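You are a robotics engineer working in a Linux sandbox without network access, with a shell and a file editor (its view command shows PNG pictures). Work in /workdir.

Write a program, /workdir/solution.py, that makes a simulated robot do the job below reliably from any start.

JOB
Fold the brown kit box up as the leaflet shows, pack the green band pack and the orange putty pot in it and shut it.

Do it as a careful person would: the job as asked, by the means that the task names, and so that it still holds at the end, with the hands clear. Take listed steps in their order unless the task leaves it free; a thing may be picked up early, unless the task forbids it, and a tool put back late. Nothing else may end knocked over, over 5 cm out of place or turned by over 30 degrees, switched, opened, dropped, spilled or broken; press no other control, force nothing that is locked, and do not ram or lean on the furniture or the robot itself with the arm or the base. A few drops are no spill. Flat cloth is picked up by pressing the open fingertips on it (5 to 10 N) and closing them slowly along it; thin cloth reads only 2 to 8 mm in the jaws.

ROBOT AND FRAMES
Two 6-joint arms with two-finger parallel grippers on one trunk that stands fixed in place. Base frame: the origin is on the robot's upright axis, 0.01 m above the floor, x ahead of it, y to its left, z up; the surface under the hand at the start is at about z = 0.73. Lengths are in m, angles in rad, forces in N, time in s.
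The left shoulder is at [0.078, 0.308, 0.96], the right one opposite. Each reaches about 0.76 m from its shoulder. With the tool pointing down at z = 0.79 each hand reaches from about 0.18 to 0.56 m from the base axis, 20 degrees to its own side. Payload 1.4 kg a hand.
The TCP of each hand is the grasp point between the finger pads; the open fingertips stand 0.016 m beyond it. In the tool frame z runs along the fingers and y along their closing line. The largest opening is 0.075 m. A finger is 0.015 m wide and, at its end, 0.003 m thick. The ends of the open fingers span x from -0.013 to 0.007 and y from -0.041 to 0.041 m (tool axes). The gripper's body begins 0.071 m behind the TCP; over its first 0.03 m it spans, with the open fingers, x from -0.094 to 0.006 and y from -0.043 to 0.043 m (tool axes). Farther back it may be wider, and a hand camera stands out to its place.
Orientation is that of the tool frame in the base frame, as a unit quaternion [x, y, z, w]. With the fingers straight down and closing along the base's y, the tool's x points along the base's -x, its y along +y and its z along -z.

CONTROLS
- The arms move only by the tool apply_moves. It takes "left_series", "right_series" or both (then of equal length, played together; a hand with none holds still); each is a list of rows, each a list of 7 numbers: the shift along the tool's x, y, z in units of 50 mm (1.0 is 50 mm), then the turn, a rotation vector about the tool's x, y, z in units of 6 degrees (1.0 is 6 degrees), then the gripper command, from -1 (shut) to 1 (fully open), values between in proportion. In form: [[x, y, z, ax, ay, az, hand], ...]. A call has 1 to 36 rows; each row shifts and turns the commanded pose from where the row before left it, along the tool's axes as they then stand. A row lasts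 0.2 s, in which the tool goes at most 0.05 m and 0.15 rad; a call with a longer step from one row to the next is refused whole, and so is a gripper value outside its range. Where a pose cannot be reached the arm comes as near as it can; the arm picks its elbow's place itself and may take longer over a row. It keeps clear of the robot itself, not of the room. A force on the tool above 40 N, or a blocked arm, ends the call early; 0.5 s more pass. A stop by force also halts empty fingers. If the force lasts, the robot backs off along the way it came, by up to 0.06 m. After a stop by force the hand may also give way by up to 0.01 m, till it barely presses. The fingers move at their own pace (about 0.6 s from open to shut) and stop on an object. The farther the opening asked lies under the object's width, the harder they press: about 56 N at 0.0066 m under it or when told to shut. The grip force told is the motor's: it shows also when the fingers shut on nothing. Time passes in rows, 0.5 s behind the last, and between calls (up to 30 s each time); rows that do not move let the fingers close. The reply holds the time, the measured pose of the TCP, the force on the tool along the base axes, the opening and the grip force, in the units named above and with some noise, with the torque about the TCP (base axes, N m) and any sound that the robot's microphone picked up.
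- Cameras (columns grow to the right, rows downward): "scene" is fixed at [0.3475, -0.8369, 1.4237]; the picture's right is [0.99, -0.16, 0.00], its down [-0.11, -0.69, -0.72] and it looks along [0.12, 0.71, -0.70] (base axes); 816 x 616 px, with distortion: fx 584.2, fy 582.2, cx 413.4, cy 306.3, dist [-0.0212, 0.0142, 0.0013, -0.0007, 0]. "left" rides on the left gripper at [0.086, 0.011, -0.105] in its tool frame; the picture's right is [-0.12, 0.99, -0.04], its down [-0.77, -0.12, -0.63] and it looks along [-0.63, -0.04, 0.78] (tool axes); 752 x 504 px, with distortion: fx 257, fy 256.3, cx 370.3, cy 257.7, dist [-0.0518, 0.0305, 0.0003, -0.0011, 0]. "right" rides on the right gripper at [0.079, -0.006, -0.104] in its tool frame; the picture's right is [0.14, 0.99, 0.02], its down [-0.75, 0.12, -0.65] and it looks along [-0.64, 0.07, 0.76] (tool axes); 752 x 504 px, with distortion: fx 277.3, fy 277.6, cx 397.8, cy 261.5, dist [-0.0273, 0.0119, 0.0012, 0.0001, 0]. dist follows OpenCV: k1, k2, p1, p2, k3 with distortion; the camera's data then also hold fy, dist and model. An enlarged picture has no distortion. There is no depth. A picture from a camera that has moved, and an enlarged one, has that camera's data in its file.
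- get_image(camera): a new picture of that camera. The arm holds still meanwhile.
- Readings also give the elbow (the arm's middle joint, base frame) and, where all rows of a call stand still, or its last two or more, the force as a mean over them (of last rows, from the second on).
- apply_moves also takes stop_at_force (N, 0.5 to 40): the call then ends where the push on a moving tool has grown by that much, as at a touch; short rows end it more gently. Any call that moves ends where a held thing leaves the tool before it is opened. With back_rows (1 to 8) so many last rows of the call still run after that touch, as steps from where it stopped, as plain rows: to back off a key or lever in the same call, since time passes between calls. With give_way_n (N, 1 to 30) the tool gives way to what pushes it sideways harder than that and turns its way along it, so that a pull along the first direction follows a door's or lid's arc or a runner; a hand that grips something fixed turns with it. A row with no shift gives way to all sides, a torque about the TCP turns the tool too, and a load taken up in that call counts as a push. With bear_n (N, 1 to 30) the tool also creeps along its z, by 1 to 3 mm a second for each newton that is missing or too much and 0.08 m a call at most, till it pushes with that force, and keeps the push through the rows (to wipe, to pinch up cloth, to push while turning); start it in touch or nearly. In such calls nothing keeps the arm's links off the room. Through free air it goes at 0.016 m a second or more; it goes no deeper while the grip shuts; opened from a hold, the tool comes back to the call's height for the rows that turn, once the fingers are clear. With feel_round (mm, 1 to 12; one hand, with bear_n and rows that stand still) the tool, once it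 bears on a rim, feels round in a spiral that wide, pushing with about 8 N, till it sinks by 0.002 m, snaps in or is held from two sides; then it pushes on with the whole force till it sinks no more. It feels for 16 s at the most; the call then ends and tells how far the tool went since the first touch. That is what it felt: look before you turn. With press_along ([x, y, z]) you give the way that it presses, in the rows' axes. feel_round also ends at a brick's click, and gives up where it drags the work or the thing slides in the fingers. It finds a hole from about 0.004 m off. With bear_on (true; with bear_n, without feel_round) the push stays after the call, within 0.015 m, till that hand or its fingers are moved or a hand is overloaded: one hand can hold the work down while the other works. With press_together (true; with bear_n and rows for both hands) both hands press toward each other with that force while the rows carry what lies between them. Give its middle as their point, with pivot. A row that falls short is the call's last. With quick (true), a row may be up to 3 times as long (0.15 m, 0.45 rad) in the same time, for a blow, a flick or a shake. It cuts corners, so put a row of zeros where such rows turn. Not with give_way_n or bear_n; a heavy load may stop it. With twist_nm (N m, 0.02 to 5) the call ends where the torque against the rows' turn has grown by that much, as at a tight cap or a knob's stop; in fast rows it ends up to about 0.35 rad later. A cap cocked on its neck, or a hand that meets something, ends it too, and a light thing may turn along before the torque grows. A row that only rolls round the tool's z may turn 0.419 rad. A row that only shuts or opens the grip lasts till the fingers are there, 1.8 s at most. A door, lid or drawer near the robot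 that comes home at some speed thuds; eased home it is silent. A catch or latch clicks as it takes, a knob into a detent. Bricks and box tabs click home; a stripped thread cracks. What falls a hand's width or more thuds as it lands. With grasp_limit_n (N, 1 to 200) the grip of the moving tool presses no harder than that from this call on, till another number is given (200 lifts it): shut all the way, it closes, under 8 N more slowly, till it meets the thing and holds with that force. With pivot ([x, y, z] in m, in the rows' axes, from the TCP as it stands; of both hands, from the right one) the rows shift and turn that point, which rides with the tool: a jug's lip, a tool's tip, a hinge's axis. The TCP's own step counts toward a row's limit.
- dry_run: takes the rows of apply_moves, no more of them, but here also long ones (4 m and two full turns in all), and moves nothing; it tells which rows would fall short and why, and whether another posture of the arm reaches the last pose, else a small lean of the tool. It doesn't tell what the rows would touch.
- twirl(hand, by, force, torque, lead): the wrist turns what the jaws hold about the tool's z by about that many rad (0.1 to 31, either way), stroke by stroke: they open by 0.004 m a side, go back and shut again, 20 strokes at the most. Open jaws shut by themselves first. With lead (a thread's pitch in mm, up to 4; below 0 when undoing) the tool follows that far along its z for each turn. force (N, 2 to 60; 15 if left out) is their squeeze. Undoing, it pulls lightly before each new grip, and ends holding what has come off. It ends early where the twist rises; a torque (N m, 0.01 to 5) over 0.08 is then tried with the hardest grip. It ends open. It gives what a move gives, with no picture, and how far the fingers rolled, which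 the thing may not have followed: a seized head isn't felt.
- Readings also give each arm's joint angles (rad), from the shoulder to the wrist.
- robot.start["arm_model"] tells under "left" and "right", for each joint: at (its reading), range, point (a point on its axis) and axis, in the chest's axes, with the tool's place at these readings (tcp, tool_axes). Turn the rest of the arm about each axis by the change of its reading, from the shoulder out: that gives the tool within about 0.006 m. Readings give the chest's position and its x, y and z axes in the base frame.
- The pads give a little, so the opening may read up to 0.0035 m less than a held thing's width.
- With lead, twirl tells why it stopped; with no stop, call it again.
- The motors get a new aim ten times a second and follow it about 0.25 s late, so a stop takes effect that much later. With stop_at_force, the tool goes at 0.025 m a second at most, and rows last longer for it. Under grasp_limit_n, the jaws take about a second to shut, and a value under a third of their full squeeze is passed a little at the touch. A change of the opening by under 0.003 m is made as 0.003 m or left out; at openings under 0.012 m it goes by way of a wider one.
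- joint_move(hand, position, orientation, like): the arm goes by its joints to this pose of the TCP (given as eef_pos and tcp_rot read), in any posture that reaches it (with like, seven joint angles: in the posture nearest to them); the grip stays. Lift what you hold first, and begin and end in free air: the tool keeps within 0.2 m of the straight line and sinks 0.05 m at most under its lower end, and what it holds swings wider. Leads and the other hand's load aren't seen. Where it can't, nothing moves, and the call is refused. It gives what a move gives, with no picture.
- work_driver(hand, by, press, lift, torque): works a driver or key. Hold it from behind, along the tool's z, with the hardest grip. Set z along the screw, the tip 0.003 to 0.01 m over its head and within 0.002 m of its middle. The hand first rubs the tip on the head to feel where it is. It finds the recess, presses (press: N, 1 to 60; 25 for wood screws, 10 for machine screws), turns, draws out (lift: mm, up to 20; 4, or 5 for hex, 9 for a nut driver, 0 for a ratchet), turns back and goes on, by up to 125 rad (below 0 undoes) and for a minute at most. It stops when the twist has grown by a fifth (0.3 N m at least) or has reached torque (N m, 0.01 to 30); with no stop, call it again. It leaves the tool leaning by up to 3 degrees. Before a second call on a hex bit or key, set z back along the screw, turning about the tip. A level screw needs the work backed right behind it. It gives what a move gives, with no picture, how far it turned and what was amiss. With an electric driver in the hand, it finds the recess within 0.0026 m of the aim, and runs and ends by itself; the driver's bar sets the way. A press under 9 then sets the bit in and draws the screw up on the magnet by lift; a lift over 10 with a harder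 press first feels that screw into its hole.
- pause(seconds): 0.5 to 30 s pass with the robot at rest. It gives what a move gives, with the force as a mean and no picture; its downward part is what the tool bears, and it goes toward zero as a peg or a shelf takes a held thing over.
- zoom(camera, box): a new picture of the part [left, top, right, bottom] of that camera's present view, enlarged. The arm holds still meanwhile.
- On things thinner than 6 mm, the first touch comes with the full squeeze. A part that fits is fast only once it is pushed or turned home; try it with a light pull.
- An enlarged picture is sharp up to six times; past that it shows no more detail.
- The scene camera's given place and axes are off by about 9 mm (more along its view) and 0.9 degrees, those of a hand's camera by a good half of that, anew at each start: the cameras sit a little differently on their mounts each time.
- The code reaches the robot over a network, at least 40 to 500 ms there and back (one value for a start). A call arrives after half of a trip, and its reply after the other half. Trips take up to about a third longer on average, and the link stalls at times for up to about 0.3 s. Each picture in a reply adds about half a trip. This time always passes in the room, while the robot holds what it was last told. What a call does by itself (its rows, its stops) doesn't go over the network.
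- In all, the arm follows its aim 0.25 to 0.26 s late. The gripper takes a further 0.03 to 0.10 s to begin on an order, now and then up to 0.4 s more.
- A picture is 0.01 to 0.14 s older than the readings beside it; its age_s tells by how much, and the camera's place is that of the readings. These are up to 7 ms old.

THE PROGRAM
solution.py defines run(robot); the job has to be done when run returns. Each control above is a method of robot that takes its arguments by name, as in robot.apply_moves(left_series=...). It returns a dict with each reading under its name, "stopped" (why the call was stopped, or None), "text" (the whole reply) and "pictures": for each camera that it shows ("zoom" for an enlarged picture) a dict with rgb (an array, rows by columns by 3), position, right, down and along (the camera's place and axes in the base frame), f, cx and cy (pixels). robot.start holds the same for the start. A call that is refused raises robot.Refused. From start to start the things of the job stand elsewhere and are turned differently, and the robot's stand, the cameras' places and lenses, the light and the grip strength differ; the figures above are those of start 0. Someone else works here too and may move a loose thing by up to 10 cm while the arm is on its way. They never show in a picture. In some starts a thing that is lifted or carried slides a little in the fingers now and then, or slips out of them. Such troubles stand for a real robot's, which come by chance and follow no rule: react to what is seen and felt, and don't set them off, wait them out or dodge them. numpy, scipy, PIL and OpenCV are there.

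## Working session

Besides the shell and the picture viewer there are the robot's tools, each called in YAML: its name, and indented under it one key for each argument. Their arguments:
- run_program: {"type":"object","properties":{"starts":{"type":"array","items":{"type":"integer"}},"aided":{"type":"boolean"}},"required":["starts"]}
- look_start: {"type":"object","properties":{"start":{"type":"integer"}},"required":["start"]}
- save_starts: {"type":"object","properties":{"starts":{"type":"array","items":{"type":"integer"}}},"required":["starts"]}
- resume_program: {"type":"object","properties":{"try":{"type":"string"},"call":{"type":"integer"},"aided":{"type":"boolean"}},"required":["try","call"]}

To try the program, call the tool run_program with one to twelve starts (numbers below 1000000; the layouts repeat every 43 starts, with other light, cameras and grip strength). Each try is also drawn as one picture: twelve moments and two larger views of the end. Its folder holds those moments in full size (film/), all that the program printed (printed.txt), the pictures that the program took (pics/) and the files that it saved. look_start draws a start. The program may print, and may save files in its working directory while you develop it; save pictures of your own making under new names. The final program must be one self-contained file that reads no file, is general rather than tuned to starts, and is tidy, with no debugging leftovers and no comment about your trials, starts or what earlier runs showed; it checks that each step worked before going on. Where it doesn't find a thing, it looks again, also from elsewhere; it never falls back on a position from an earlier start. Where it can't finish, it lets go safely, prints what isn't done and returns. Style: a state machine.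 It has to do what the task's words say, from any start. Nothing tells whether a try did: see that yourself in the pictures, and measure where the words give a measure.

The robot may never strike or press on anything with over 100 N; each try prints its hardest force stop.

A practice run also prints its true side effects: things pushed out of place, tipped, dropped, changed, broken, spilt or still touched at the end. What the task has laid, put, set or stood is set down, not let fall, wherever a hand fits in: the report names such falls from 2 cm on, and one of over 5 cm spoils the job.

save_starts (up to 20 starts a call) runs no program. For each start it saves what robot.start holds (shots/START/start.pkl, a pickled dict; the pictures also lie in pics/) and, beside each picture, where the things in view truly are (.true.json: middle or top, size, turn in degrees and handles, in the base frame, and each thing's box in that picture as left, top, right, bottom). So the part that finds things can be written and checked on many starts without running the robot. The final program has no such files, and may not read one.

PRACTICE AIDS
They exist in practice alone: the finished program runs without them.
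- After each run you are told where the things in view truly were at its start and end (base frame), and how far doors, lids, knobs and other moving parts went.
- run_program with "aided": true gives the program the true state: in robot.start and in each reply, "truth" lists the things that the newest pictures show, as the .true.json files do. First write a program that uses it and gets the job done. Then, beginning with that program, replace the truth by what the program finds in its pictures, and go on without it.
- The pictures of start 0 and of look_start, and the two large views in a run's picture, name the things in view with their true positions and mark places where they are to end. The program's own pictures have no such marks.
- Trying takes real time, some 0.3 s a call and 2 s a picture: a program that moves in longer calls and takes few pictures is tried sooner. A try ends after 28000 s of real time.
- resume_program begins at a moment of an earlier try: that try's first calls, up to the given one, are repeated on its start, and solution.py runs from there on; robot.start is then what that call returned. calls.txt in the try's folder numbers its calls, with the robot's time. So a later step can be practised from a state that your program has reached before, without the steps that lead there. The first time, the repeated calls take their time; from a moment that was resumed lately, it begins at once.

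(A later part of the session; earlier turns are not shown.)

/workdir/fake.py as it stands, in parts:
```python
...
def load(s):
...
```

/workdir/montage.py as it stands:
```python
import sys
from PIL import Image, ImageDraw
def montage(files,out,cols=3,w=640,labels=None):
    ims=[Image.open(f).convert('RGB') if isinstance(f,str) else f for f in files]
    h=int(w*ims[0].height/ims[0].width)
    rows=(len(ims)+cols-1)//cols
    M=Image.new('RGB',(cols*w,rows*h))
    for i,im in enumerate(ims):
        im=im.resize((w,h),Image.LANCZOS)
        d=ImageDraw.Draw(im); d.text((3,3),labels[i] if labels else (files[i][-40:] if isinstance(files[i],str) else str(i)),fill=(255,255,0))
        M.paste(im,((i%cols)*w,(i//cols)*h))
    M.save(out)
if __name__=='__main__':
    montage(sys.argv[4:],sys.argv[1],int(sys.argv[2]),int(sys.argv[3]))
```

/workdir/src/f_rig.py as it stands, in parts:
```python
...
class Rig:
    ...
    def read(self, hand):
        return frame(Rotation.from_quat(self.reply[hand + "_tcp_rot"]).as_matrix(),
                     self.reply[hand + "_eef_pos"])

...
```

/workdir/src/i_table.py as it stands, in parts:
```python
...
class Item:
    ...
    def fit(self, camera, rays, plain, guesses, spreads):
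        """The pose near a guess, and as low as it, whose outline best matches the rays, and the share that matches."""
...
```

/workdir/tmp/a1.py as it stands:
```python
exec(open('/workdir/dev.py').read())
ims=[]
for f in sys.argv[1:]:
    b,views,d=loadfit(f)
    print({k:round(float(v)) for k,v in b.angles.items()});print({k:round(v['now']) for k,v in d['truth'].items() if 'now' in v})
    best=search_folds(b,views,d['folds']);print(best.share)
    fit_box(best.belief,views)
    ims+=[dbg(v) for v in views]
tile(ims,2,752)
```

```bash
cd /workdir; ./S 093; for s in 50 95; do echo "== $s"; n=$(grep -m1 click runs/093_start$s/log.txt | cut -d' ' -f1 | tr -d '#'); awk -F'[# ]' -v n=$n '$2>=n-14 && $2<=n+22' runs/093_start$s/log.txt | grep -v -E "rehearsed|CK" | cut -c1-165; done
```

```text
44 sides@21 uncover@93 sides@114 [#143 a move was cut short] ears@207 front@316 wings@524 back@735 pack@794 shut@840 check@877 None@887 
45 sides@21 ears@143 front@275 wings@402 back@552 pack@610 [#634 orange putty pot has slipped out of jaws] shut@728 check@775 None@783 
47 sides@21 ears@170 [#244 left arm finds no free way] front@297 [#365 finger has slipped off inner wall] wings@445 back@708 pack@769 shut@819 check@855 None@865 
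49 sides@19 ears@152 front@280 wings@402 back@582 [#659 a move was cut short] [#672 box does not look as expected] Not done: raising the back wall and the lid, and all that follows it (the back wall does not stay up).
50 sides@21 uncover@102 sides@124 uncover@124 sides@146 ears@239 [#349 hands have no room for next step] front@405 wings@525 [#529 box does not look as expected] [#539 box does not look as expected] [#548 box does not look as expected] [#557 box does not look as expected] [#566 box does not look as expected] [#575 box does not look as expected] [#584 box does not look as expected] [#593 box does not look as expected] [#602 box does not look as expected] Not done: creasing the lid's wings and flap, and all that follows it (the box does not look as expected).
53 sides@20 ears@229 front@358 wings@476 [#598 fingertips came down on something else] [#637 fingertips came down on something else] back@839 pack@900 shut@961 check@1000 None@1010 
55 sides@19 ears@139 front@237 wings@366 back@593 pack@652 [#721 hands have no room for next step] [#732 hands have no room for next step] [#742 hands have no room for next step] [#753 hands have no room for next step] [#764 hands have no room for next step] [#775 hands have no room for next step] [#786 hands have no room for next step] [#796 hands have no room for next step] [#807 hands have no room for next step] Not done: packing the band pack and the putty pot, and all that follows it (the hands have no room for the next step).
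60 sides@20 ears@148 front@253 wings@375 back@544 pack@600 shut@659 check@696 None@705 
62 sides@20 ears@133 front@240 wings@363 back@561 pack@623 shut@664 check@700 None@709 
63 sides@19 ears@150 front@247 wings@363 back@543 pack@599 shut@670 check@706 None@714 
95 sides@21 uncover@74 sides@95 ears@142 front@282 wings@399 back@591 [#607 box does not look as expected] [#620 box does not look as expected] [#692 box does not look as expected] [#707 box does not look as expected] Not done: raising the back wall and the lid, and all that follows it (the back wall does not stay up).
111 sides@21 bring_out@21 sides@36 ears@192 [#368 a move was cut short] front@414 [#506 finger has slipped off inner wall] [#560 finger has slipped off inner wall] [#597 finger has slipped off inner wall] wings@674 back@959 pack@1025 shut@1073 check@1119 None@1129 
== 50
#505 t1123.8 left tip [24.9 88.8 27.3] lag [-6.1 42.7 -5.6] F [ 4.9  6.4 -2.8] gap 8.4 44.8 tilt [ 9.3 -0.7]
#505 t1123.8 right tip [-24.   78.4   2.8] lag [13.6 17.2 23.2] F [ -1.6 -12.4  24.9] gap 0.0 45.2 tilt [-10.2 -32.4]
#506 t1125.0 left tip [24.8 90.1 27.4] lag [-2.3 23.9 -2.8] F [ 3.9  3.4 -2.2] gap 8.4 45.2 tilt [ 9.4 -0.8]
#506 t1125.0 right tip [-24.7  77.5   1.8] lag [15.5 25.3 28. ] F [ -2.4 -10.5  25.6] gap 0.0 45.6 tilt [-10.1 -32.2]
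#507 roomiest 4.6 28 Hold left [59. 75.] lean [ 5. 11.] x [-0.9  0.5] Still
#510 fit l 0.77 [357. -87.] 3 d [ 3.  9. -5.] 2  
#511 A front=90 rim=59 inner=120
#518 t1138.3 left tip [58.9 73.6 55. ] lag [-1.6  0.1  5.4] F [1.2 0.4 7.1] gap 0.0 41.5 tilt [ 4.7 10.8]
#519 TEXT None ['heard: click, click']
#519 t1140.3 left tip [57.7 76.2 45.3] lag [-24.8  -8.9  25.5] F [-2.6  0.6 30.3] gap 0.0 41.3 tilt [ 5.2 10.2]
#519 t1140.3 right tip [-31.4  63.3   1.7] lag [15.2 26.1 28. ] F [-1.3 -7.5 23.1] gap 0.0 45.6 tilt [ -9.3 -32.5]
#520 A front=90 rim=81 inner=100
#521 t1143.4 left tip [58.1 75.9 45. ] lag [-24.4  -9.3  25.2] F [-1.5  1.1 30.6] gap 0.0 41.6 tilt [ 5.1 10.1]
#521 t1143.4 right tip [-30.2  48.   32.3] lag [1.3 0.7 0.5] F [ 0.1  1.2 -3.9] gap 0.0 45.7 tilt [ -9.5 -33. ]
#522 A front=90 rim=89 inner=90
#525 fit lr 0.60 [ 353. -100.] 1 d [ -6.  -6. -30.] -2 tilt3 rim=81/89 inner=99/90
#525 stand [337.  47.   2.] 9.3 1
#525 roomiest 7.6 3 Grip right far at21 f-1 p8 g0
#529 fit r 0.05 [484. 170.] 3 d [ 29.  78. -84.] 0 tilt15 nbe=94/-10
#529 TROUBLE the box does not look as expected
#531 roomiest 13.0 2 Peer
#536 roomiest 54.7 3 Peer
#539 fit lr 0.26 [505. 114.] -5 d [ 50.  22. -84.] -8 tilt15 
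#539 TROUBLE the box does not look as expected
#540 roomiest 25.9 5 Peer
== 95
#379 t745.2 left tip [-6.5 70.3 34.6] lag [-11.9  36.2  -6. ] F [-8.5 14.2  0.6] gap 9.0 31.0 tilt [-8.2  3.1]
#379 t745.2 right tip [-35.9  67.   10.1] lag [  4.5 -10.2 -11.2] F [ 1.3 -8.4 -0.4] gap 0.0 40.5 tilt [-19.5 -39.7]
#380 t746.5 left tip [-5.1 72.8 32. ] lag [-10.5  38.8  -8.6] F [-5.4 11.6 -5.8] gap 9.0 31.0 tilt [-8.5  2.3]
#380 t746.5 right tip [-35.1  69.1   5. ] lag [ 9.4 -1.4  5.1] F [ 1.8 -8.8  8.3] gap 0.0 40.8 tilt [-19.5 -39.8]
#381 t748.1 left tip [-4.8 73.3 31.5] lag [-10.2  39.3  -9.1] F [ 2.7  3.8 -5.2] gap 8.7 30.1 tilt [-8.8  2.2]
#381 t748.1 right tip [-36.1  67.7   0.3] lag [20.9 15.8 27.7] F [ 2.8 -8.5 18.4] gap 0.0 40.6 tilt [-19.6 -38.9]
#382 t749.4 left tip [-5.  74.9 31.1] lag [-4.6 18.5 -4.6] F [10.1 -5.1 -1.8] gap 9.0 31.0 tilt [-8.8  2.2]
#382 t749.4 right tip [-36.6  66.6  -0.3] lag [20.3 22.5 32.4] F [ 0.7 -4.7 14.5] gap 0.0 40.2 tilt [-19.5 -38.7]
#383 roomiest 10.8 7 Hold left [-49.  75.] lean [-10.   5.] x [-0.6 -0.8] Still
#385 fit l 0.79 [ 397. -157.] 0 d [-2. -8.  2.] -1  rim=57/71 inner=122/109
#386 A front=90 rim=71 inner=109
#392 t762.8 left tip [-49.2  75.4  55.2] lag [-0.7  2.7  4. ] F [0.1 2.  6.8] gap 0.0 41.1 tilt [-10.4   4.6]
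#393 TEXT None ['heard: click, click']
#393 t765.7 left tip [-53.2  83.6  43.1] lag [ 25.4 -49.2  24.4] F [ 2.6 -3.1 29.8] gap 0.0 40.8 tilt [-9.6  3. ]
#393 t765.7 right tip [-33.5  68.   -1.5] lag [20.6 21.9 31.3] F [ 0.8 -2.3 16.3] gap 0.0 40.8 tilt [-20.3 -38. ]
#394 A front=90 rim=82 inner=98
#395 t769.3 left tip [-56.8  76.9  41.6] lag [ 21.9 -56.   22.8] F [ 0.6 -7.2 24.3] gap 0.0 40.6 tilt [-8.9  4.4]
#395 t769.3 right tip [-37.4  39.8   8.9] lag [ -3.4 -11.5 -20.2] F [  3.8  10.9 -22.9] gap 0.0 41.7 tilt [-20.2 -33.7]
#396 A front=90 rim=89 inner=92
#399 fit lr 0.69 [ 400. -157.] -9 d [ 21.  17. -16.] 1 tilt8 rim=81/89 inner=99/92
#399 stand [370.  -1.  -0.] 9.9 0
#399 roomiest 17.6 1 Grip right near at-0 f1 p0 g0
#404 fit r 0.55 [ 391. -108.] -2 d [-11.  -4.   2.] -1  front=90/53 rim=81/51 inner=99/65 back=-0/4 nfe=89/85 ffe=90/85
#407 fit r 0.48 [ 391. -108.] -2 d [-11.  -4.   2.] -1  front=90/53 rim=81/51 inner=99/65 back=-0/4 nfe=89/85 ffe=90/85
#408 t803.5 right tip [-92.1  -0.2  26.4] lag [-0.6 -0.3  0.4] F [-1.6 -1.6  0.7] gap 2.3 29.8 tilt [-0.   0.1]
#409 t806.5 left tip [-143.4  580.2  246.9] lag [ 0.8  3.1 -0.5] F [1.6 1.  0.1] gap 0.0 40.9 tilt [-9.1 -8.8]
#409 t806.5 right tip [-114.4  101.9   29.4] lag [ 2.1 -0.9  1.5] F [-1.3 -4.8  1.1] gap 2.3 30.1 tilt [-0.6  0.1]
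#413 fit rs 0.60 [369.  13.] 1 d [-8. 10.  4.] 0  front=90/51 rim=81/51 inner=99/64 nfe=89/84 ffe=90/84
#413 roomiest 10.8 13 Prise right far wing at12 f1 p10 g41 Hold left [ -43. -212.] lean [-10.  11.] x [-0.7 -0.7]
```

```bash
cd /workdir && cat tmp/v1.py; cat src/b_box.py | sed -n 28,62p; rm -f tmp/m.png; PYTHONPATH=. python3 tmp/v1.py 093_start95/fit399.pkl 093_start50/fit525.pkl 091_start52/fit430.pkl; python3 -c "
from PIL import Image;print(Image.open('/workdir/tmp/m.png').size)"
```

```text
exec(open('/workdir/dev.py').read())
tile([v.rgb[...,::-1] for f in sys.argv[1:] for v in loadfit('runs/'+f)[1]],2,752)
        return self.hinge + out * self.outward + along * self.axis + up * Z


def make_panels():
    def mirrored(half):
        return half + [(-x, y) for x, y in half[::-1]]

    def flipped(points, sx, sy=1):
        return [(sx * x, sy * y) for x, y in points]

    side = [(91.5, -78), (143.2, -78), (143.2, 78), (91.5, 78)]
    ear = [(94.6, 78), (141.5, 78), (141.5, 117), (131.4, 137), (94.6, 137)]
    wing = [(87.2, -140.7), (93.3, -140.9), (103.5, -147.5), (116, -161), (124.6, -174.7),
            (132.5, -190), (132.5, -263.5), (87.2, -281.5)]
    panels = {
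        "floor": Panel(None, 0, Y, mirrored([(91.5, -81.5), (91.5, 81.5)])),
        "front": Panel("floor", 81.5, Y, mirrored([(91.3, 81.5), (91.3, 134.5)])),
        "rim": Panel("front", 134.5, Y, mirrored([(87.6, 134.5), (87.6, 141.4)])),
        "inner": Panel("rim", 141.4, Y, mirrored([(87.6, 141.4), (84.5, 189.8)])),
        "back": Panel("floor", 81.5, -Y, mirrored([(91.3, -81.5), (91.3, -134.6)])),
        "lid": Panel("back", 134.6, -Y, mirrored([(87.2, -134.6), (87.2, -287.3)])),
        "flap": Panel("lid", 287.3, -Y, mirrored([(83.3, -287.3), (71.3, -333)])),
    }
    for name, sx in (("near", -1), ("far", 1)):
        panels[name] = Panel("floor", 91.5, sx * X, flipped(side, sx))
        panels[name + " front ear"] = Panel(name, 78, Y, flipped(ear, sx))
        panels[name + " back ear"] = Panel(name, 78, -Y, flipped(ear, sx, -1))
        panels[name + " wing"] = Panel("lid", 87.2, sx * X, flipped(wing, sx))
    return panels


PANELS = make_panels()
HINGES = [name for name in PANELS if name != "floor"]

Traceback (most recent call last):
  File "/workdir/tmp/v1.py", line 1, in <module>
    exec(open('/workdir/dev.py').read())
    ~~~~^^^^^^^^^^^^^^^^^^^^^^^^^^^^^^^^
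  File "<string>", line 2, in <module>
  File "/workdir/src/a_geom.py", line 9, in <module>
    import cv2
ModuleNotFoundError: No module named 'cv2'
Traceback (most recent call last):
  File "<string>", line 2, in <module>
    from PIL import Image;print(Image.open('/workdir/tmp/m.png').size)
                                ~~~~~~~~~~^^^^^^^^^^^^^^^^^^^^^^
FileNotFoundError: [Errno 2] No such file or directory: '/workdir/tmp/m.png'
```

View /workdir/tmp/m.png

```text
The path /workdir/tmp/m.png does not exist. Please provide a valid path.
```

```bash
cd /workdir && rm -f tmp/m.png; python3 tmp/v1.py 093_start95/fit399.pkl 093_start50/fit525.pkl 091_start52/fit430.pkl; ls tmp/m.png
```

```text
tmp/m.png
```

View /workdir/tmp/m.png

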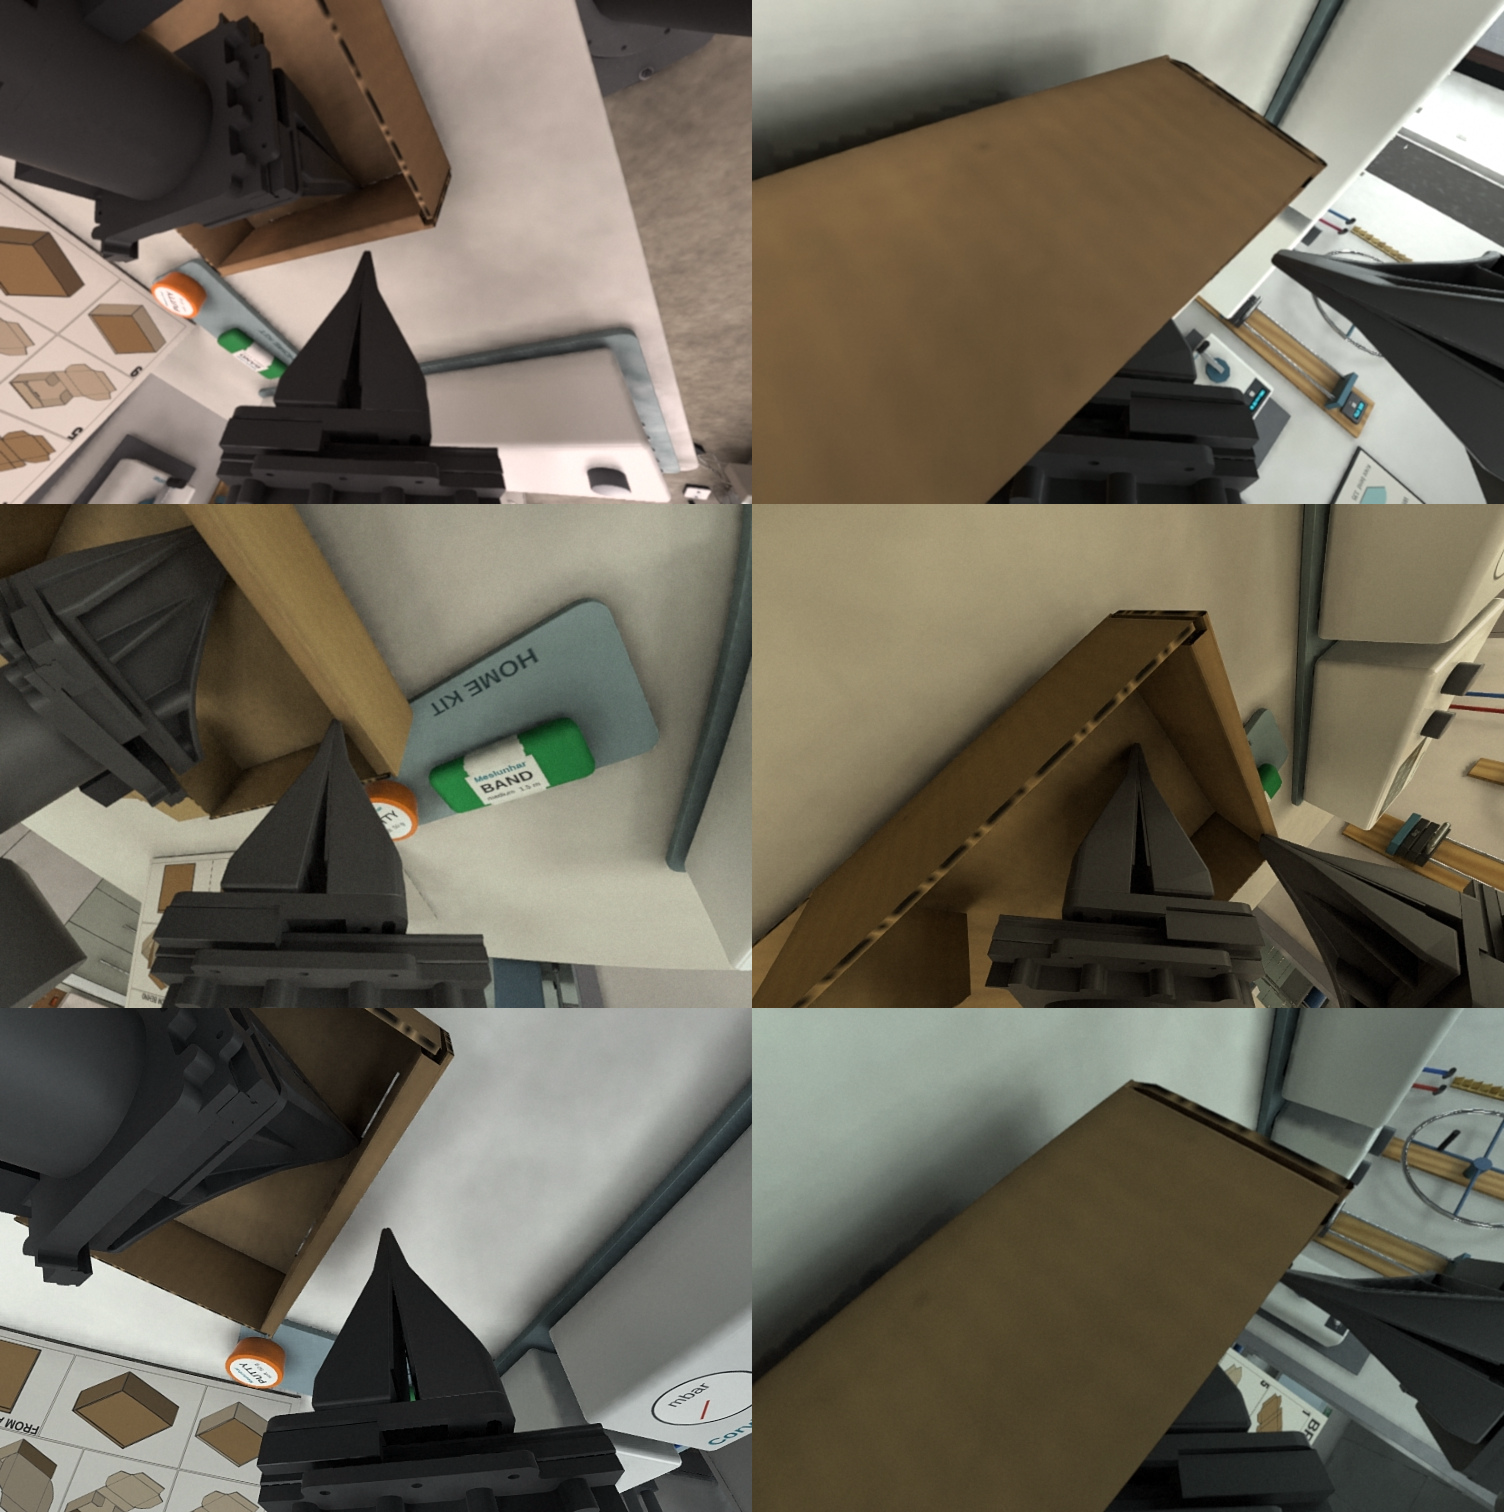

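```bash
cd /workdir && G(){ awk -F'[# ]' -v a=$2 -v b=$3 '$2>=a && $2<=b' runs/093_start$1/log.txt | grep -v -E "rehearsed|CK|felt|lowered|Peer|item|drive" | cut -c1-${4:-150}; }; echo == 49; G 49 582 740 | grep -v " tip "; echo == 55; G 55 700 722 | grep -v " tip "; grep "item orang" runs/093_start55/log.txt | tail -3; echo == 45; G 45 728 790 175
```

```text
== 49
#582 fit r 0.67 [394.   2.] 5 d [-7.  3.  2.] 0  rim=81/86 inner=99/93 flap=73/72 nbe=85/76
#582 stand [385. -56.   3.] 13.8 0
#582 roomiest 16.8 1 Grip right near at-0 f1 p-0 g0
#587 fit r 0.60 [393.  -6.] 5 d [-8. -6.  1.] 0  rim=81/86 inner=99/93 nbe=85/76
#589 fit r 0.73 [393.  -6.] 5 d [-8. -6.  1.] 0  rim=81/86 inner=99/93 nbe=85/76
#594 fit rs 0.81 [383. -47.] 3 d [-9.  3.  1.] 0  rim=81/86 inner=99/93 nbe=84/76
#594 roomiest 13.3 8 Prise right lid at1 f-1 p3 g69 Hold left [-1. 34.] lean [-1.  3.] x [-0.7  0.7]
#599 fit l 0.82 [385. -47.] 3 d [-7.  3.  1.] 0  rim=81/86 inner=99/93 nbe=84/76
#606 fit r 0.74 [385. -46.] 3 d [-7.  4.  1.] 0  rim=81/86 inner=99/93
#625 fit r 0.72 [385. -48.] 3 d [-7.  2.  1.] 0  rim=81/86 inner=99/93 lid=16/16 nbe=83/76
#625 stand [385. -48.   3.] 4.9 0
#625 planned Poke right lid at-2 f-1 p6 s0.1 g0 Clamp left front at-25 f1 p-5 l3 g32
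#629 fit l 0.80 [389. -48.] 3 d [-4.  2.  1.] 0  rim=81/86 inner=99/93 nbe=82/76
#634 fit r 0.69 [387. -47.] 3 d [-6.  2.  2.] 0  rim=81/86 inner=99/94
#639 A back=12 lid=39 flap=71
#642 A back=22 lid=57
#646 fit lr 0.65 [385. -43.] 2 d [-9.  4. -1.] -1 tilt2 back=16/10 lid=30/36
#646 stand [385. -43.   2.] 8.8 0
#646 planned Poke right lid at0 f-1 p2 s0.0 g0 Clamp left front at-6 f1 p-1 l7 g32
#649 fit l 0.60 [385. -42.] 2 d [-9.  1.  2.] -1  back=16/5 lid=31/26
#655 fit r 0.63 [386. -41.] 2 d [-9.  3.  2.] -1  lid=30/26
#659 TEXT stopped in row 25 (right hand): the force on the tool passed its limit at 42 N (the readings are from after the stop); the commanded pose is
#659 TROUBLE a move was cut short
#672 fit lr 0.39 [374. -26.] 10 d [ 10. -62.  -3.] 1 tilt4 back=55/4 lid=23/53 flap=69/120 nbe=89/81 nw=103/94
#672 TROUBLE the box does not look as expected
#681 fit lr 0.58 [355.  38.] 10 d [-10.   2.  -2.] 0 tilt4 back=-2/4 lid=53/54 flap=70/119 fw=106/100
#681 stand [385. -56.   3.] 8.4 0
#681 roomiest 18.8 1 Grip left near at-0 f-1 p-1 g0
#686 fit l 0.61 [361.  38.] 12 d [-7.  5. -2.] 0 tilt4 back=-2/5
#688 fit l 0.64 [361.  38.] 12 d [-7.  5. -2.] 0 tilt4 back=-3/5 lid=54/48
#693 fit ls 0.71 [385. -52.] 4 d [-7.  5.  4.] 0  back=-1/5 lid=54/47
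#693 planned Poke right lid at0 f-1 p3 s-0.0 g0 Clamp left front at-27 f1 p-4 l5 g32
#695 fit l 0.77 [386. -53.] 4 d [-6.  4.  4.] 0  back=-1/5
#701 fit r 0.59 [393. -38.] 7 d [-0. 18.  2.] 3 tilt1 lid=53/46 nw=100/94
#703 fit r 0.66 [393. -38.] 6 d [-0. 19.  1.] 2 tilt2 lid=53/46 nw=100/94
#708 A back=13 lid=78
#711 A back=20 lid=89
#715 fit lr 0.79 [383. -48.] 4 d [-7.  3.  4.] 0  back=6/6 lid=50/50 nw=100/94
#715 stand [383. -48.   4.] 6.6 0
#715 planned Poke right lid at-0 f-1 p2 s-0.1 g0 Clamp left front at-13 f1 p-2 l6 g32
#718 fit l 0.75 [383. -48.] 4 d [-7.  3.  4.] 0  nbe=81/94 nw=100/94
#723 fit r 0.70 [383. -47.] 5 d [-7.  3.  2.] 0 tilt1 
#728 A back=13 lid=67
#731 A back=18 lid=90
#735 fit lr 0.77 [379. -45.] 4 d [-8.  1.  3.] 0  rim=81/76 inner=99/103 back=4/5 lid=50/49 flap=67/72
== 55
#711 roomiest 7.3 3 Put left -31,8 y-94 l3 r-0 [43.4 12.6  7.9]
#714 in hand 1.0 [-1.1  2.1 -4.3] [ 0.4  0.5 -0. ]
#714 fit l 0.76 [402.   4.] 4 d [ 3. -5.  1.] 0  
#721 stand [402.   4.   4.] -5.3 0
#721 stand [399.   2.   3.] -5.0 1
#721 stand [406. -97.   3.] -5.2 1
#721 stand [394.  63.   3.] -4.8 2
#721 stand [ 411. -167.    3.] -4.2 2
#721 stand [406. -97.  28.] -3.8 1
#721 stand [ 411. -167.  -22.] -4.6 2
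#721 stand [ 414. -226.    3.] -7.2 2
#721 TROUBLE the hands have no room for the next step
#796 item orang 1.0 [705.   0. 754.] 0 [701.  10. 769.] 167.0 0
#803 item orang 1.0 [714.  -2. 755.] 0
#807 item orang 1.0 [704.  -0. 754.] 0 [701.  10. 769.] 167.0 0
== 45
#728 stand [ 385. -124.    3.] 5.5 0
#728 roomiest 13.1 2 Grip right near at0 f1 p4 g0
#731 fit r 0.69 [ 384. -163.] 3 d [ 2. -8.  3.] 0  rim=81/94 inner=99/85
#732 t1619.1 right tip [-92.7   1.1  25. ] lag [-1.3  1.1 -1.1] F [-1.9 -1.   0.5] gap 2.3 32.8 tilt [0.2 3.6]
#733 t1621.1 left tip [-82.8 641.8 233.7] lag [ 0.5 -0.9  0.1] F [3.7 2.6 2.3] gap 74.9 0.1 tilt [-9.9 -7.1]
#733 t1621.1 right tip [-88.6  41.7  27.4] lag [ 0.   2.4 -0.5] F [-2.5 -3.  -0.7] gap 2.3 33.2 tilt [-0.1  3.3]
#736 fit rs 0.75 [ 384. -121.] 4 d [ 1. -8.  3.] 0  rim=81/94 inner=99/85
#736 planned Poke right lid at0 f-1 p4 s0.0 g75
#736 planned Poke left lid at0 f-1 p2 s-0.0 g0
#740 fit l 0.78 [ 384. -121.] 4 d [ 1. -8.  4.] 0  rim=81/94 inner=99/85
#746 fit r 0.80 [ 383. -121.] 4 d [ 0. -8.  4.] 0  rim=81/94 inner=99/85
#747 t1660.6 left tip [ 0.6 90.2 37.9] lag [ 0.2  4.3 -1.4] F [-3.8  3.3  0.9] gap 0.0 36.7 tilt [-1.9 32. ]
#747 t1660.6 right tip [ -3.4 -50.6  64.5] lag [-3.7  0.2 -0.9] F [ 2.6 -2.6  0.3] gap 74.9 0.1 tilt [ -3.4 -31.1]
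#750 fit l 0.80 [ 386. -113.] 4 d [ 2. -7.  4.] 0  rim=81/94 inner=99/85 flap=74/68
#752 fit l 0.79 [ 387. -113.] 4 d [ 3. -7.  4.] 0  rim=81/94 inner=99/85 flap=74/68
#755 fit l 0.78 [ 391. -104.] 4 d [ 4. -7.  4.] 0  rim=81/94 inner=99/85 flap=72/68
#757 fit l 0.84 [ 391. -104.] 4 d [ 4. -7.  4.] 0  rim=81/94 inner=99/85 flap=72/68
#760 fit l 0.77 [394. -98.] 4 d [ 4. -7.  4.] 0  rim=81/94 inner=99/85
#762 fit l 0.83 [394. -98.] 4 d [ 4. -7.  4.] 0  rim=81/94 inner=99/85
#763 t1677.0 left tip [ -1.3  80.8 101.3] lag [-2.3  3.2  0.3] F [-4.9  4.  -0.2] gap 0.0 37.0 tilt [-1.2 23.8]
#763 t1677.0 right tip [ -3.  -49.4  58.7] lag [-3.2  0.3  1.1] F [-4.3  0.1  3.7] gap 75.1 0.0 tilt [ -3.5 -31.1]
#764 t1679.1 left tip [ 0.1 61.2 89.7] lag [-3.8 14.3 -5.1] F [0.3 3.8 2.9] gap 0.0 36.9 tilt [-1.6 27.8]
#764 t1679.1 right tip [ -0.6 -48.9  59.1] lag [-0.6 -3.4 -1.1] F [-3.3 -2.8  2.3] gap 75.1 0.0 tilt [ -3.8 -31.2]
#765 t1680.9 left tip [ 0.5 66.3 66. ] lag [-3.4 10.7 -3.8] F [-0.6  2.4  2.2] gap 0.0 36.6 tilt [-1.6 28.4]
#765 t1680.9 right tip [ -1.1 -46.4  50.5] lag [-1.6 -2.2  3.9] F [-0.7 -4.4  6.6] gap 75.1 0.0 tilt [ -4.  -27.1]
#766 t1682.6 left tip [-0.5 72.9 58.8] lag [-3.2  8.7 -4.6] F [0.7 1.3 1. ] gap 0.0 36.8 tilt [-1.7 28. ]
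#766 t1682.6 right tip [ -0.6 -45.4  42.2] lag [-1.2  4.   6.3] F [-2.9 -3.2  7.9] gap 75.1 0.0 tilt [ -4.1 -23.5]
#767 t1685.0 left tip [ 0.8 97.  63.2] lag [ 0.4 -3.2 -1.3] F [ 3.  -2.7 -1.6] gap 0.0 37.2 tilt [-1.5 24.9]
#767 t1685.0 right tip [ -0.6 -45.4  41.9] lag [-0.9  7.8  7.6] F [-4.6 -1.8  6.8] gap 75.1 0.4 tilt [ -4.  -23.3]
#769 A back=90 lid=86 flap=94
#770 t1692.2 left tip [-3.8 59.4 59.9] lag [-3.1 -7.2 15.3] F [ 1.2  5.8 20.2] gap 0.0 36.9 tilt [-0.3 23.2]
#770 t1692.2 right tip [ -0.8 -47.9  44.1] lag [-0.8 11.1  8.6] F [ 0.  -3.9 11.9] gap 75.1 0.0 tilt [ -4.1 -19.3]
#771 A back=88 lid=89 flap=91
#783 fit slr 0.87 [399. -96.] 4 d [ 4. -8.  4.] 0  rim=81/94 inner=99/85 back=89/87 lid=88/89 flap=73/90
```

```bash
cd /workdir && grep -E "Put|item|in hand" runs/093_start45/log.txt | tail -14 | cut -c1-130; ls runs/093_start45/film | tail -3; ls runs/093_start49/pics | grep png | awk -F_ '{print $1"_"$2}' | tail -42 | tr '\n' ' '; grep -n get_image runs/093_start49/calls.txt | awk -F'[: ]' '$2>=636' | wc -l;  grep -n zoom runs/093_start49/calls.txt | awk -F'[: ]' '$2>=636' | wc -l
```

```text
#653 item orang 1.0 [ 560. -158.  753.] 0 [ 554. -158.  774.] -14.0 79
#663 roomiest 14.8 1 Put right -39,-3 y-4 l13 r0 [21.6 67.1 14.8]
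#666 in hand 0.76 [-4.1  0.9 10.7] [ -0.2 -15.5  -0.1]
#671 item orang 0.78 [345. -56. 755.] 0 [331. -53. 777.] -73.0 79
#675 item green 0.85 [614.  29. 759.] 116 [610.  29. 767.] -65.0 0
#684 planned Put left 31,3 y-80 l29 r1 [34.1 19.5  9.1]
#688 item green 1.0 [615.  27. 757.] 115 [610.  29. 767.] -65.0 0
#698 item green 0.51 [517. -70. 750.] 41 [514. -26. 762.] -47.0 7
#707 item green 1.0 [517. -31. 753.] 137 [514. -26. 762.] -47.0 7
#714 planned Put right 30,8 y-86 l3 r1 [44.5 12.4 10.5]
#716 item green 1.0 [518. -35. 752.] 132 [514. -26. 762.] -47.0 7
#721 roomiest 8.7 4 Put right 28,8 y-86 l2 r1 [48.1 12.3  8.7]
#723 in hand 1.0 [-2.3  1.  -5.1] [-0.6  4.2 -1. ]
#728 item green 1.0 [ 409. -151.  753.] 97 [ 408. -141.  760.] 98.0 0
09_1266s.png
10_1486s.png
11_1764s.png
635_right.png 640_right.png 642_right.png 647_right.png 648_zoom.png 653_left.png 660_right.png 679_right.png 684_left.png 689_right.png 694_right.png 697_right.png 700_left.png 701_right.png 704_left.png 710_right.png 711_scene.png 723_left.png 727_right.png 728_scene.png 732_left.png 736_right.png 737_scene.png 741_left.png 742_scene.png 744_left.png 748_left.png 749_zoom.png 751_left.png 756_right.png 757_scene.png 759_right.png 764_right.png 767_right.png 770_left.png 771_right.png 774_left.png 779_right.png 784_right.png 787_right.png 791_left.png 792_right.png 31
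1
```

```bash
cd /workdir && sed -n 160,242p src/i_table.py; rm -f tmp/m.png; P=runs/093_start49/pics; python3 montage.py tmp/m.png 3 500 $P/684_left.png $P/694_right.png $P/697_right.png $P/700_left.png $P/701_right.png $P/711_scene.png; awk -F'[# ]' '$2>=625 && $2<=646' runs/093_start49/log.txt | grep " tip "; for r in runs/09[013]*; do echo -n "${r#runs/}:$(grep -A12 -m1 'Clamp' $r/log.txt | grep ' A back' | head -2| sed -E 's/#[0-9]+ A //; s/ flap=.*//; s/back=//; s/ lid=/\//' | tr '\n' ' ') "; done | sed 's/_start/:/g'
```

```text
class Item:
    """A flat thing of a strong colour; its pose is that of the middle of its underside."""

    def __init__(self, name, size, corner, edge, tint, berths):
        self.name, self.size, self.tint = name, np.array(size) * MM, np.array(tint)
        self.round = size[0] == size[1]
        core, rises = np.sign(ROUND) * (self.size / 2 - corner * MM), np.radians([0, 45, 90])
        self.body = np.vstack([prism(core + ROUND * (corner - edge + edge * np.sin(rise)) * MM, low, self.size[2] - low)
                               for rise, low in zip(rises, edge * (1 - np.cos(rises)) * MM)])
        self.bulk = self.body + 4 * MM * np.sign(self.body - self.body.mean(0))
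        self.berths = [frame(spin(Z, yaw), (sx * x * MM, sy * y * MM, 0)) for x, y, yaw in berths
                       for sx in (1, -1) for sy in (1, -1)]
        self.pose, self.grip, self.packed, self.fallen = None, None, None, False

    @property
    def propped(self):
        return abs(self.pose[2, 2]) < 0.98

    def rays(self, view):
        """The camera's rays that show its colour, and which of them are in plain sight."""
        colour = np.log(view.smooth)
        colour -= np.median(colour[colour[..., 2] >= np.percentile(colour[..., 2], 90)], 0)
        strength = ((colour @ self.tint.T).min(2) * (view.smooth.max(2) > 35)).astype(np.float32)
        broad = cv2.morphologyEx(strength, cv2.MORPH_OPEN, np.ones((5, 5)))
        labels = cv2.connectedComponents((strength > np.clip(broad + 0.15, 0.25, 1)).astype(np.uint8))[1]
        pixels = np.argwhere(np.isin(labels, labels[broad > 1.1]))[:, ::-1]
        if not len(pixels):
            return np.zeros((0, 3)), np.zeros(0, bool)
        flat = cv2.undistortPoints(((pixels - view.centre) / view.focal)[:, None], np.eye(3), view.dist)[:, 0]
        return np.c_[flat, np.ones(len(flat))], view.inside(pixels) & (view.hidden[pixels[:, 1], pixels[:, 0]] == 0)

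    def fit(self, camera, rays, plain, guesses, spreads):
        """The pose near a guess, and as low as it, whose outline best matches the rays, and the share that matches."""
        reach = rays @ ROUND.T
        plain, reach = plain[reach.argmax(0)], reach.max(0)

        def misses(change, guess):
            body = apply(guess @ twist(change * spreads), self.body)
            raised = body[:, 2].min() - apply(guess, self.body)[:, 2].min()
            body = apply(inverse(camera), body)
            depth = np.maximum(body[:, 2:], 0.01)
            off = ((body / depth @ ROUND.T).max(0) - reach)[plain] / (0.004 + MM / depth.mean())
            return np.r_[change, raised / (4 * MM), np.sign(off) * np.sqrt(np.log1p(off ** 2))]

        result, guess = min(((least_squares(misses, np.zeros(6), max_nfev=40, args=(guess,)), guess)
                             for guess in guesses), key=lambda found: found[0].cost)
        share = (np.abs(result.fun[7:]) < 1.35).sum() / (0.6 * plain.sum() + 0.4 * len(ROUND))
        return guess @ twist(result.x * spreads), share

    def tipped(self, pose, bearing, tilt):
        """A level pose tipped towards a bearing, with its lowest point at the same height."""
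        tipped = frame(spin(heading(bearing + 90), tilt) @ pose[:3, :3], pose[:3, 3])
        return shifted(tipped, (pose[2, 3] - apply(tipped, self.body)[:, 2].min()) * Z)

    def find(self, belief, table_map, view):
        """Its pose where a view shows it lying, and how much of its outline matches."""
        camera = belief.camera(view)[0]
        rays, plain = self.rays(view)
        ways = rays @ camera[:3, :3].T
        spots = camera[:3, 3] + ways * ((belief.box[2, 3] + self.size[2] - camera[2, 3]) / np.minimum(ways[:, 2:], -0.01))
        on_table = (table_map.before_fence(spots) > -0.03) & (table_map.support(spots) > 0)
        on_table &= np.linalg.norm((spots - (0.5, -0.1, 0))[:, :2], axis=1) < 0.42
        if on_table.sum() < 60:
            return None, 0
        own = on_table & (np.linalg.norm(spots - np.median(spots[on_table], 0), axis=1) < self.size[0] + 0.02)
        middle = np.append(cv2.minAreaRect(spots[own if own.any() else on_table, :2].astype(np.float32))[0], belief.box[2, 3])
        in_box = (np.abs(apply(inverse(belief.box), middle)) < 0.08).all()
        middle[2] += HALF_CARD if in_box else MAT * (table_map.clearance(middle[None])[0] < 0.01) - HALF_CARD
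        guesses = [frame(spin(Z, yaw), middle) for yaw in range(0, 1 if self.round else 180, 30)]
        fit = functools.partial(self.fit, camera, rays[own], plain[own])
        level, share = fit(guesses, (0.03, 0.03, 0.002, 0.002, 0.002, 0 if self.round else 0.6))
        if self.fallen:
            lying = frame(level[:3, :3], (*level[:2, 3], middle[2]))
            guesses = [self.tipped(lying, bearing, tilt) for bearing in range(0, 360, 60) for tilt in (25, 70)]
            pose, better = fit(guesses, (0.03, 0.03, 0.03, 0.3, 0.3, 0.3))
            if better > share + 0.15 and pose[2, 2] < 0.98:
                return pose, better
        return level, share


def make_items():
    return [Item("green band pack", (100, 46, 18), 9, 8, [(-2.5, 2.5, 0), (0, 5, -5)], [(38, 0, 90), (20, 24, 0)]),
            Item("orange putty pot", (56, 56, 24), 28, 2, [(1.9, -0.95, -0.95), (2.65, -2.65, 0)], [(42, 28, 0)])]
090:10:14/35 91/20  090:15:13/39 90/20  090:18:11/36 91/18  090:43:13/40 90/22  090:46:14/36 90/19  090:48: 090:52: 090:54:13/40 91/21  090:56:14/40 91/20  090:57:13/37 89/15  090:59:13/36 90/18  090:8:10/43 90/21  091:20:13/36 73/18  091:21:12/38 91/20  091:22:13/38 91/21  091:23:11/46 90/23  091:24:13/36 90/17  091:25: 091:26:15/40 91/21  091:27:12/34 91/19  091:28:12/36 91/20  091:29:14/41 91/22  091:30:14/41 91/21  091:52: 093:111:14/35 90/20  093:44:14/38 91/20  093:45:12/48 91/24  093:47:12/32 86/17  093:49:12/39 22/57  093:50: 093:53:12/37 91/20  093:55:13/40 90/20  093:60:14/44 91/21  093:62:10/34 91/18  093:63:16/44 91/22  093:95:9/26 10/26  
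```

View /workdir/tmp/m.png

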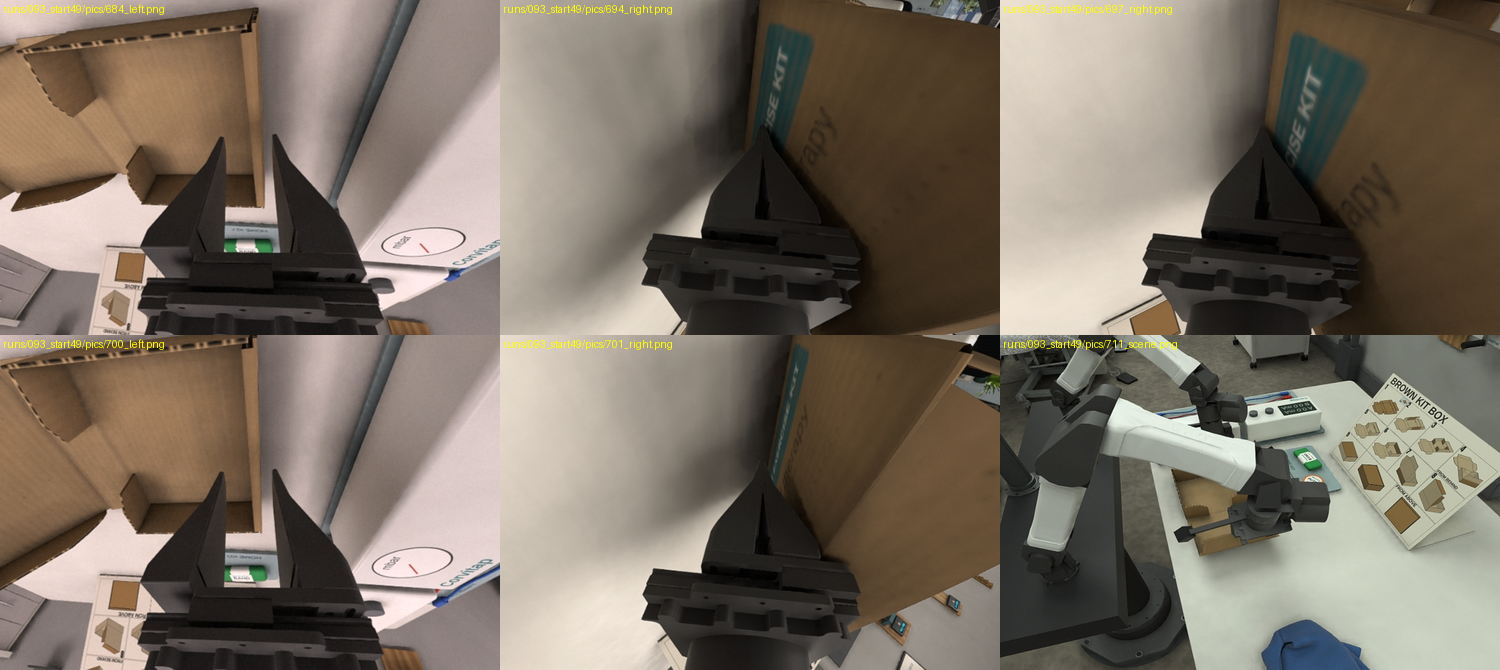

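```bash
cd /workdir && cat > tmp/tr.py <<'EOF'
import sys,glob,pickle,re
exec(open('/workdir/dev.py').read())
run=sys.argv[1];a,b=map(int,sys.argv[2:4]);names=sys.argv[4:]
out=[]
for f in sorted(glob.glob(f'/workdir/runs/{run}/fit*.pkl'),key=lambda s:int(re.findall(r'fit(\d+)',s)[0])):
    n=int(re.findall(r'fit(\d+)',f)[0])
    if a<=n<=b:
        T=pickle.load(open(f,'rb'))['truth']
        out.append(f"{n}:"+'/'.join(f"{T[k]['now']:.0f}" if k in T else '-' for k in names))
print(' '.join(out))
EOF
python3 tmp/tr.py 093_start49 395 740 'near back ear' near back 'far back ear'; awk -F'[# ]' '$2>=402 && $2<=582' runs/093_start49/log.txt | grep -E "Hold|Grip" | cut -c1-110; grep -l "nbe=[0-9]*/[67][0-9]\|fbe=[0-9]*/[67][0-9]" runs/09[013]*/log.txt
```

```text
402:75/89/-0/95 405:76/89/-0/95 410:76/90/-0/95 415:76/90/-0/95 424:76/90/-0/95 441:76/90/-0/95 445:76/90/-0/95 454:76/90/-0/95 468:76/90/-0/95 470:76/90/-0/95 483:76/90/-0/95 487:76/90/-0/95 492:76/90/-0/95 494:76/90/-0/95 503:76/90/-0/95 519:76/90/-0/95 521:76/90/-0/95 536:76/90/-0/95 538:76/90/-0/95 556:76/90/-0/95 560:76/90/-0/95 569:76/90/-0/95 582:76/90/-0/95 587:76/90/-0/95 589:76/90/-0/95 594:76/90/-0/95 599:76/90/-0/95 606:-/90/-/95 625:76/90/-0/95 629:76/90/-0/95 634:-/90/-/- 646:81/89/10/- 649:81/89/5/95 655:-/89/-/- 672:81/89/4/95 681:81/89/4/95 686:81/89/5/95 688:81/89/5/95 693:81/90/5/95 695:81/90/5/95 701:-/90/-/- 703:-/90/-/- 715:-/90/6/95 718:94/90/6/95 723:-/90/-/- 735:-/90/5/95
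#402 roomiest 17.5 1 Grip right near at0 f1 p0 g0
#410 planned Prise right far wing at10 f1 p11 g52 Hold left [ -53. -186.] lean [-0. 12.] x [0.8 0.5]
#441 planned Push right far wing at3 f1 p1 g74 Hold left [ -56. -164.] lean [-3. 22.] x [0.7 0.7]
#468 planned Push right far wing at-3 f1 p2 g43 Hold left [ -56. -164.] lean [-3. 22.] x [0.7 0.7]
#483 roomiest 17.4 1 Grip left near at0 f-1 p-1 g0
#492 planned Prise right near wing at3 f-1 p-14 g68 Hold left [  -5. -168.] lean [-5. 26.] x [-0.9  0.3]
#519 planned Push right near wing at-10 f-1 p-27 g40 Hold left [  -5. -168.] lean [-5. 26.] x [-0.9  0.3]
#536 planned Prise right flap at5 f-1 p0 g52 Hold left [  -5. -168.] lean [-5. 26.] x [-0.9  0.3]
#556 planned Push right flap at-5 f-1 p4 g51 Hold left [   4. -160.] lean [ 3. 24.] x [0.9 0.3]
#582 roomiest 16.8 1 Grip right near at-0 f1 p-0 g0
runs/091_start52/log.txt
runs/093_start49/log.txt
```

```bash
cd /workdir && python3 tmp/tr.py 093_start49 270 402 'near back ear' near back; awk -F'[# ]' '$2>=280 && $2<=402' runs/093_start49/log.txt | grep -E "Hold|Grip|nbe" | cut -c1-130; rm -f tmp/m.png;  python3 tmp/a1.py runs/093_start49/fit582.pkl runs/093_start49/fit599.pkl; ls tmp/m.png
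```

```text
272:-/78/-0 280:94/78/-0 282:94/78/-0 291:94/78/0 308:94/78/0 312:94/78/0 321:94/78/0 333:94/78/0 335:94/78/0 369:94/88/-0 387:94/88/-0 402:75/89/-0
#280 planned Prise left inner at3 f1 p-1 g63 Hold right [  4. -37.] lean [-3. -3.] x [-1.  -0.1]
#308 planned Push left inner at-1 f1 p-7 g45 Hold right [ -0. -65.] lean [-10.  -4.] x [-0.6  0.8]
#333 planned Clasp left inner at5 f1 p-4 g30 Hold right [-30.  60.] lean [-26. -37.] x [-0.9  0.4]
#333 planned Roll left inner at5 f1 p-4 g0 Hold right [ -0. -65.] lean [-10.  -4.] x [-0.6  0.8]
#385 roomiest 7.3 14 Hold left [-27.  75.] lean [2. 6.] x [-0.8 -0.6] Still
#402 fit lr 0.73 [ 384. -124.] -6 d [-7.  1.  2.] 0  rim=81/86 inner=99/93 nbe=93/75
#402 roomiest 17.5 1 Grip right near at0 f1 p0 g0
{'front': 90, 'rim': 81, 'inner': 99, 'back': -1, 'lid': 0, 'flap': 17, 'near': 89, 'near front ear': 90, 'near back ear': 85, 'near wing': 93, 'far': 89, 'far front ear': 90, 'far back ear': 97, 'far wing': 100}
{'back': 0, 'lid': 0, 'flap': 72, 'near back ear': 76, 'near wing': 94, 'far wing': 100, 'far back ear': 95, 'near': 90, 'far': 89, 'inner': 93, 'rim': 86, 'front': 90}
0.6820070611352378
{'front': 90, 'rim': 81, 'inner': 99, 'back': -1, 'lid': 0, 'flap': 72, 'near': 89, 'near front ear': 89, 'near back ear': 84, 'near wing': 94, 'far': 89, 'far front ear': 90, 'far back ear': 97, 'far wing': 100}
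{'rim': 86, 'inner': 93, 'front': 90, 'near front ear': 90, 'far front ear': 90, 'near': 90, 'far': 89, 'far back ear': 95, 'near back ear': 76, 'back': 0, 'lid': 0}
0.8289438875028853
tmp/m.png
```

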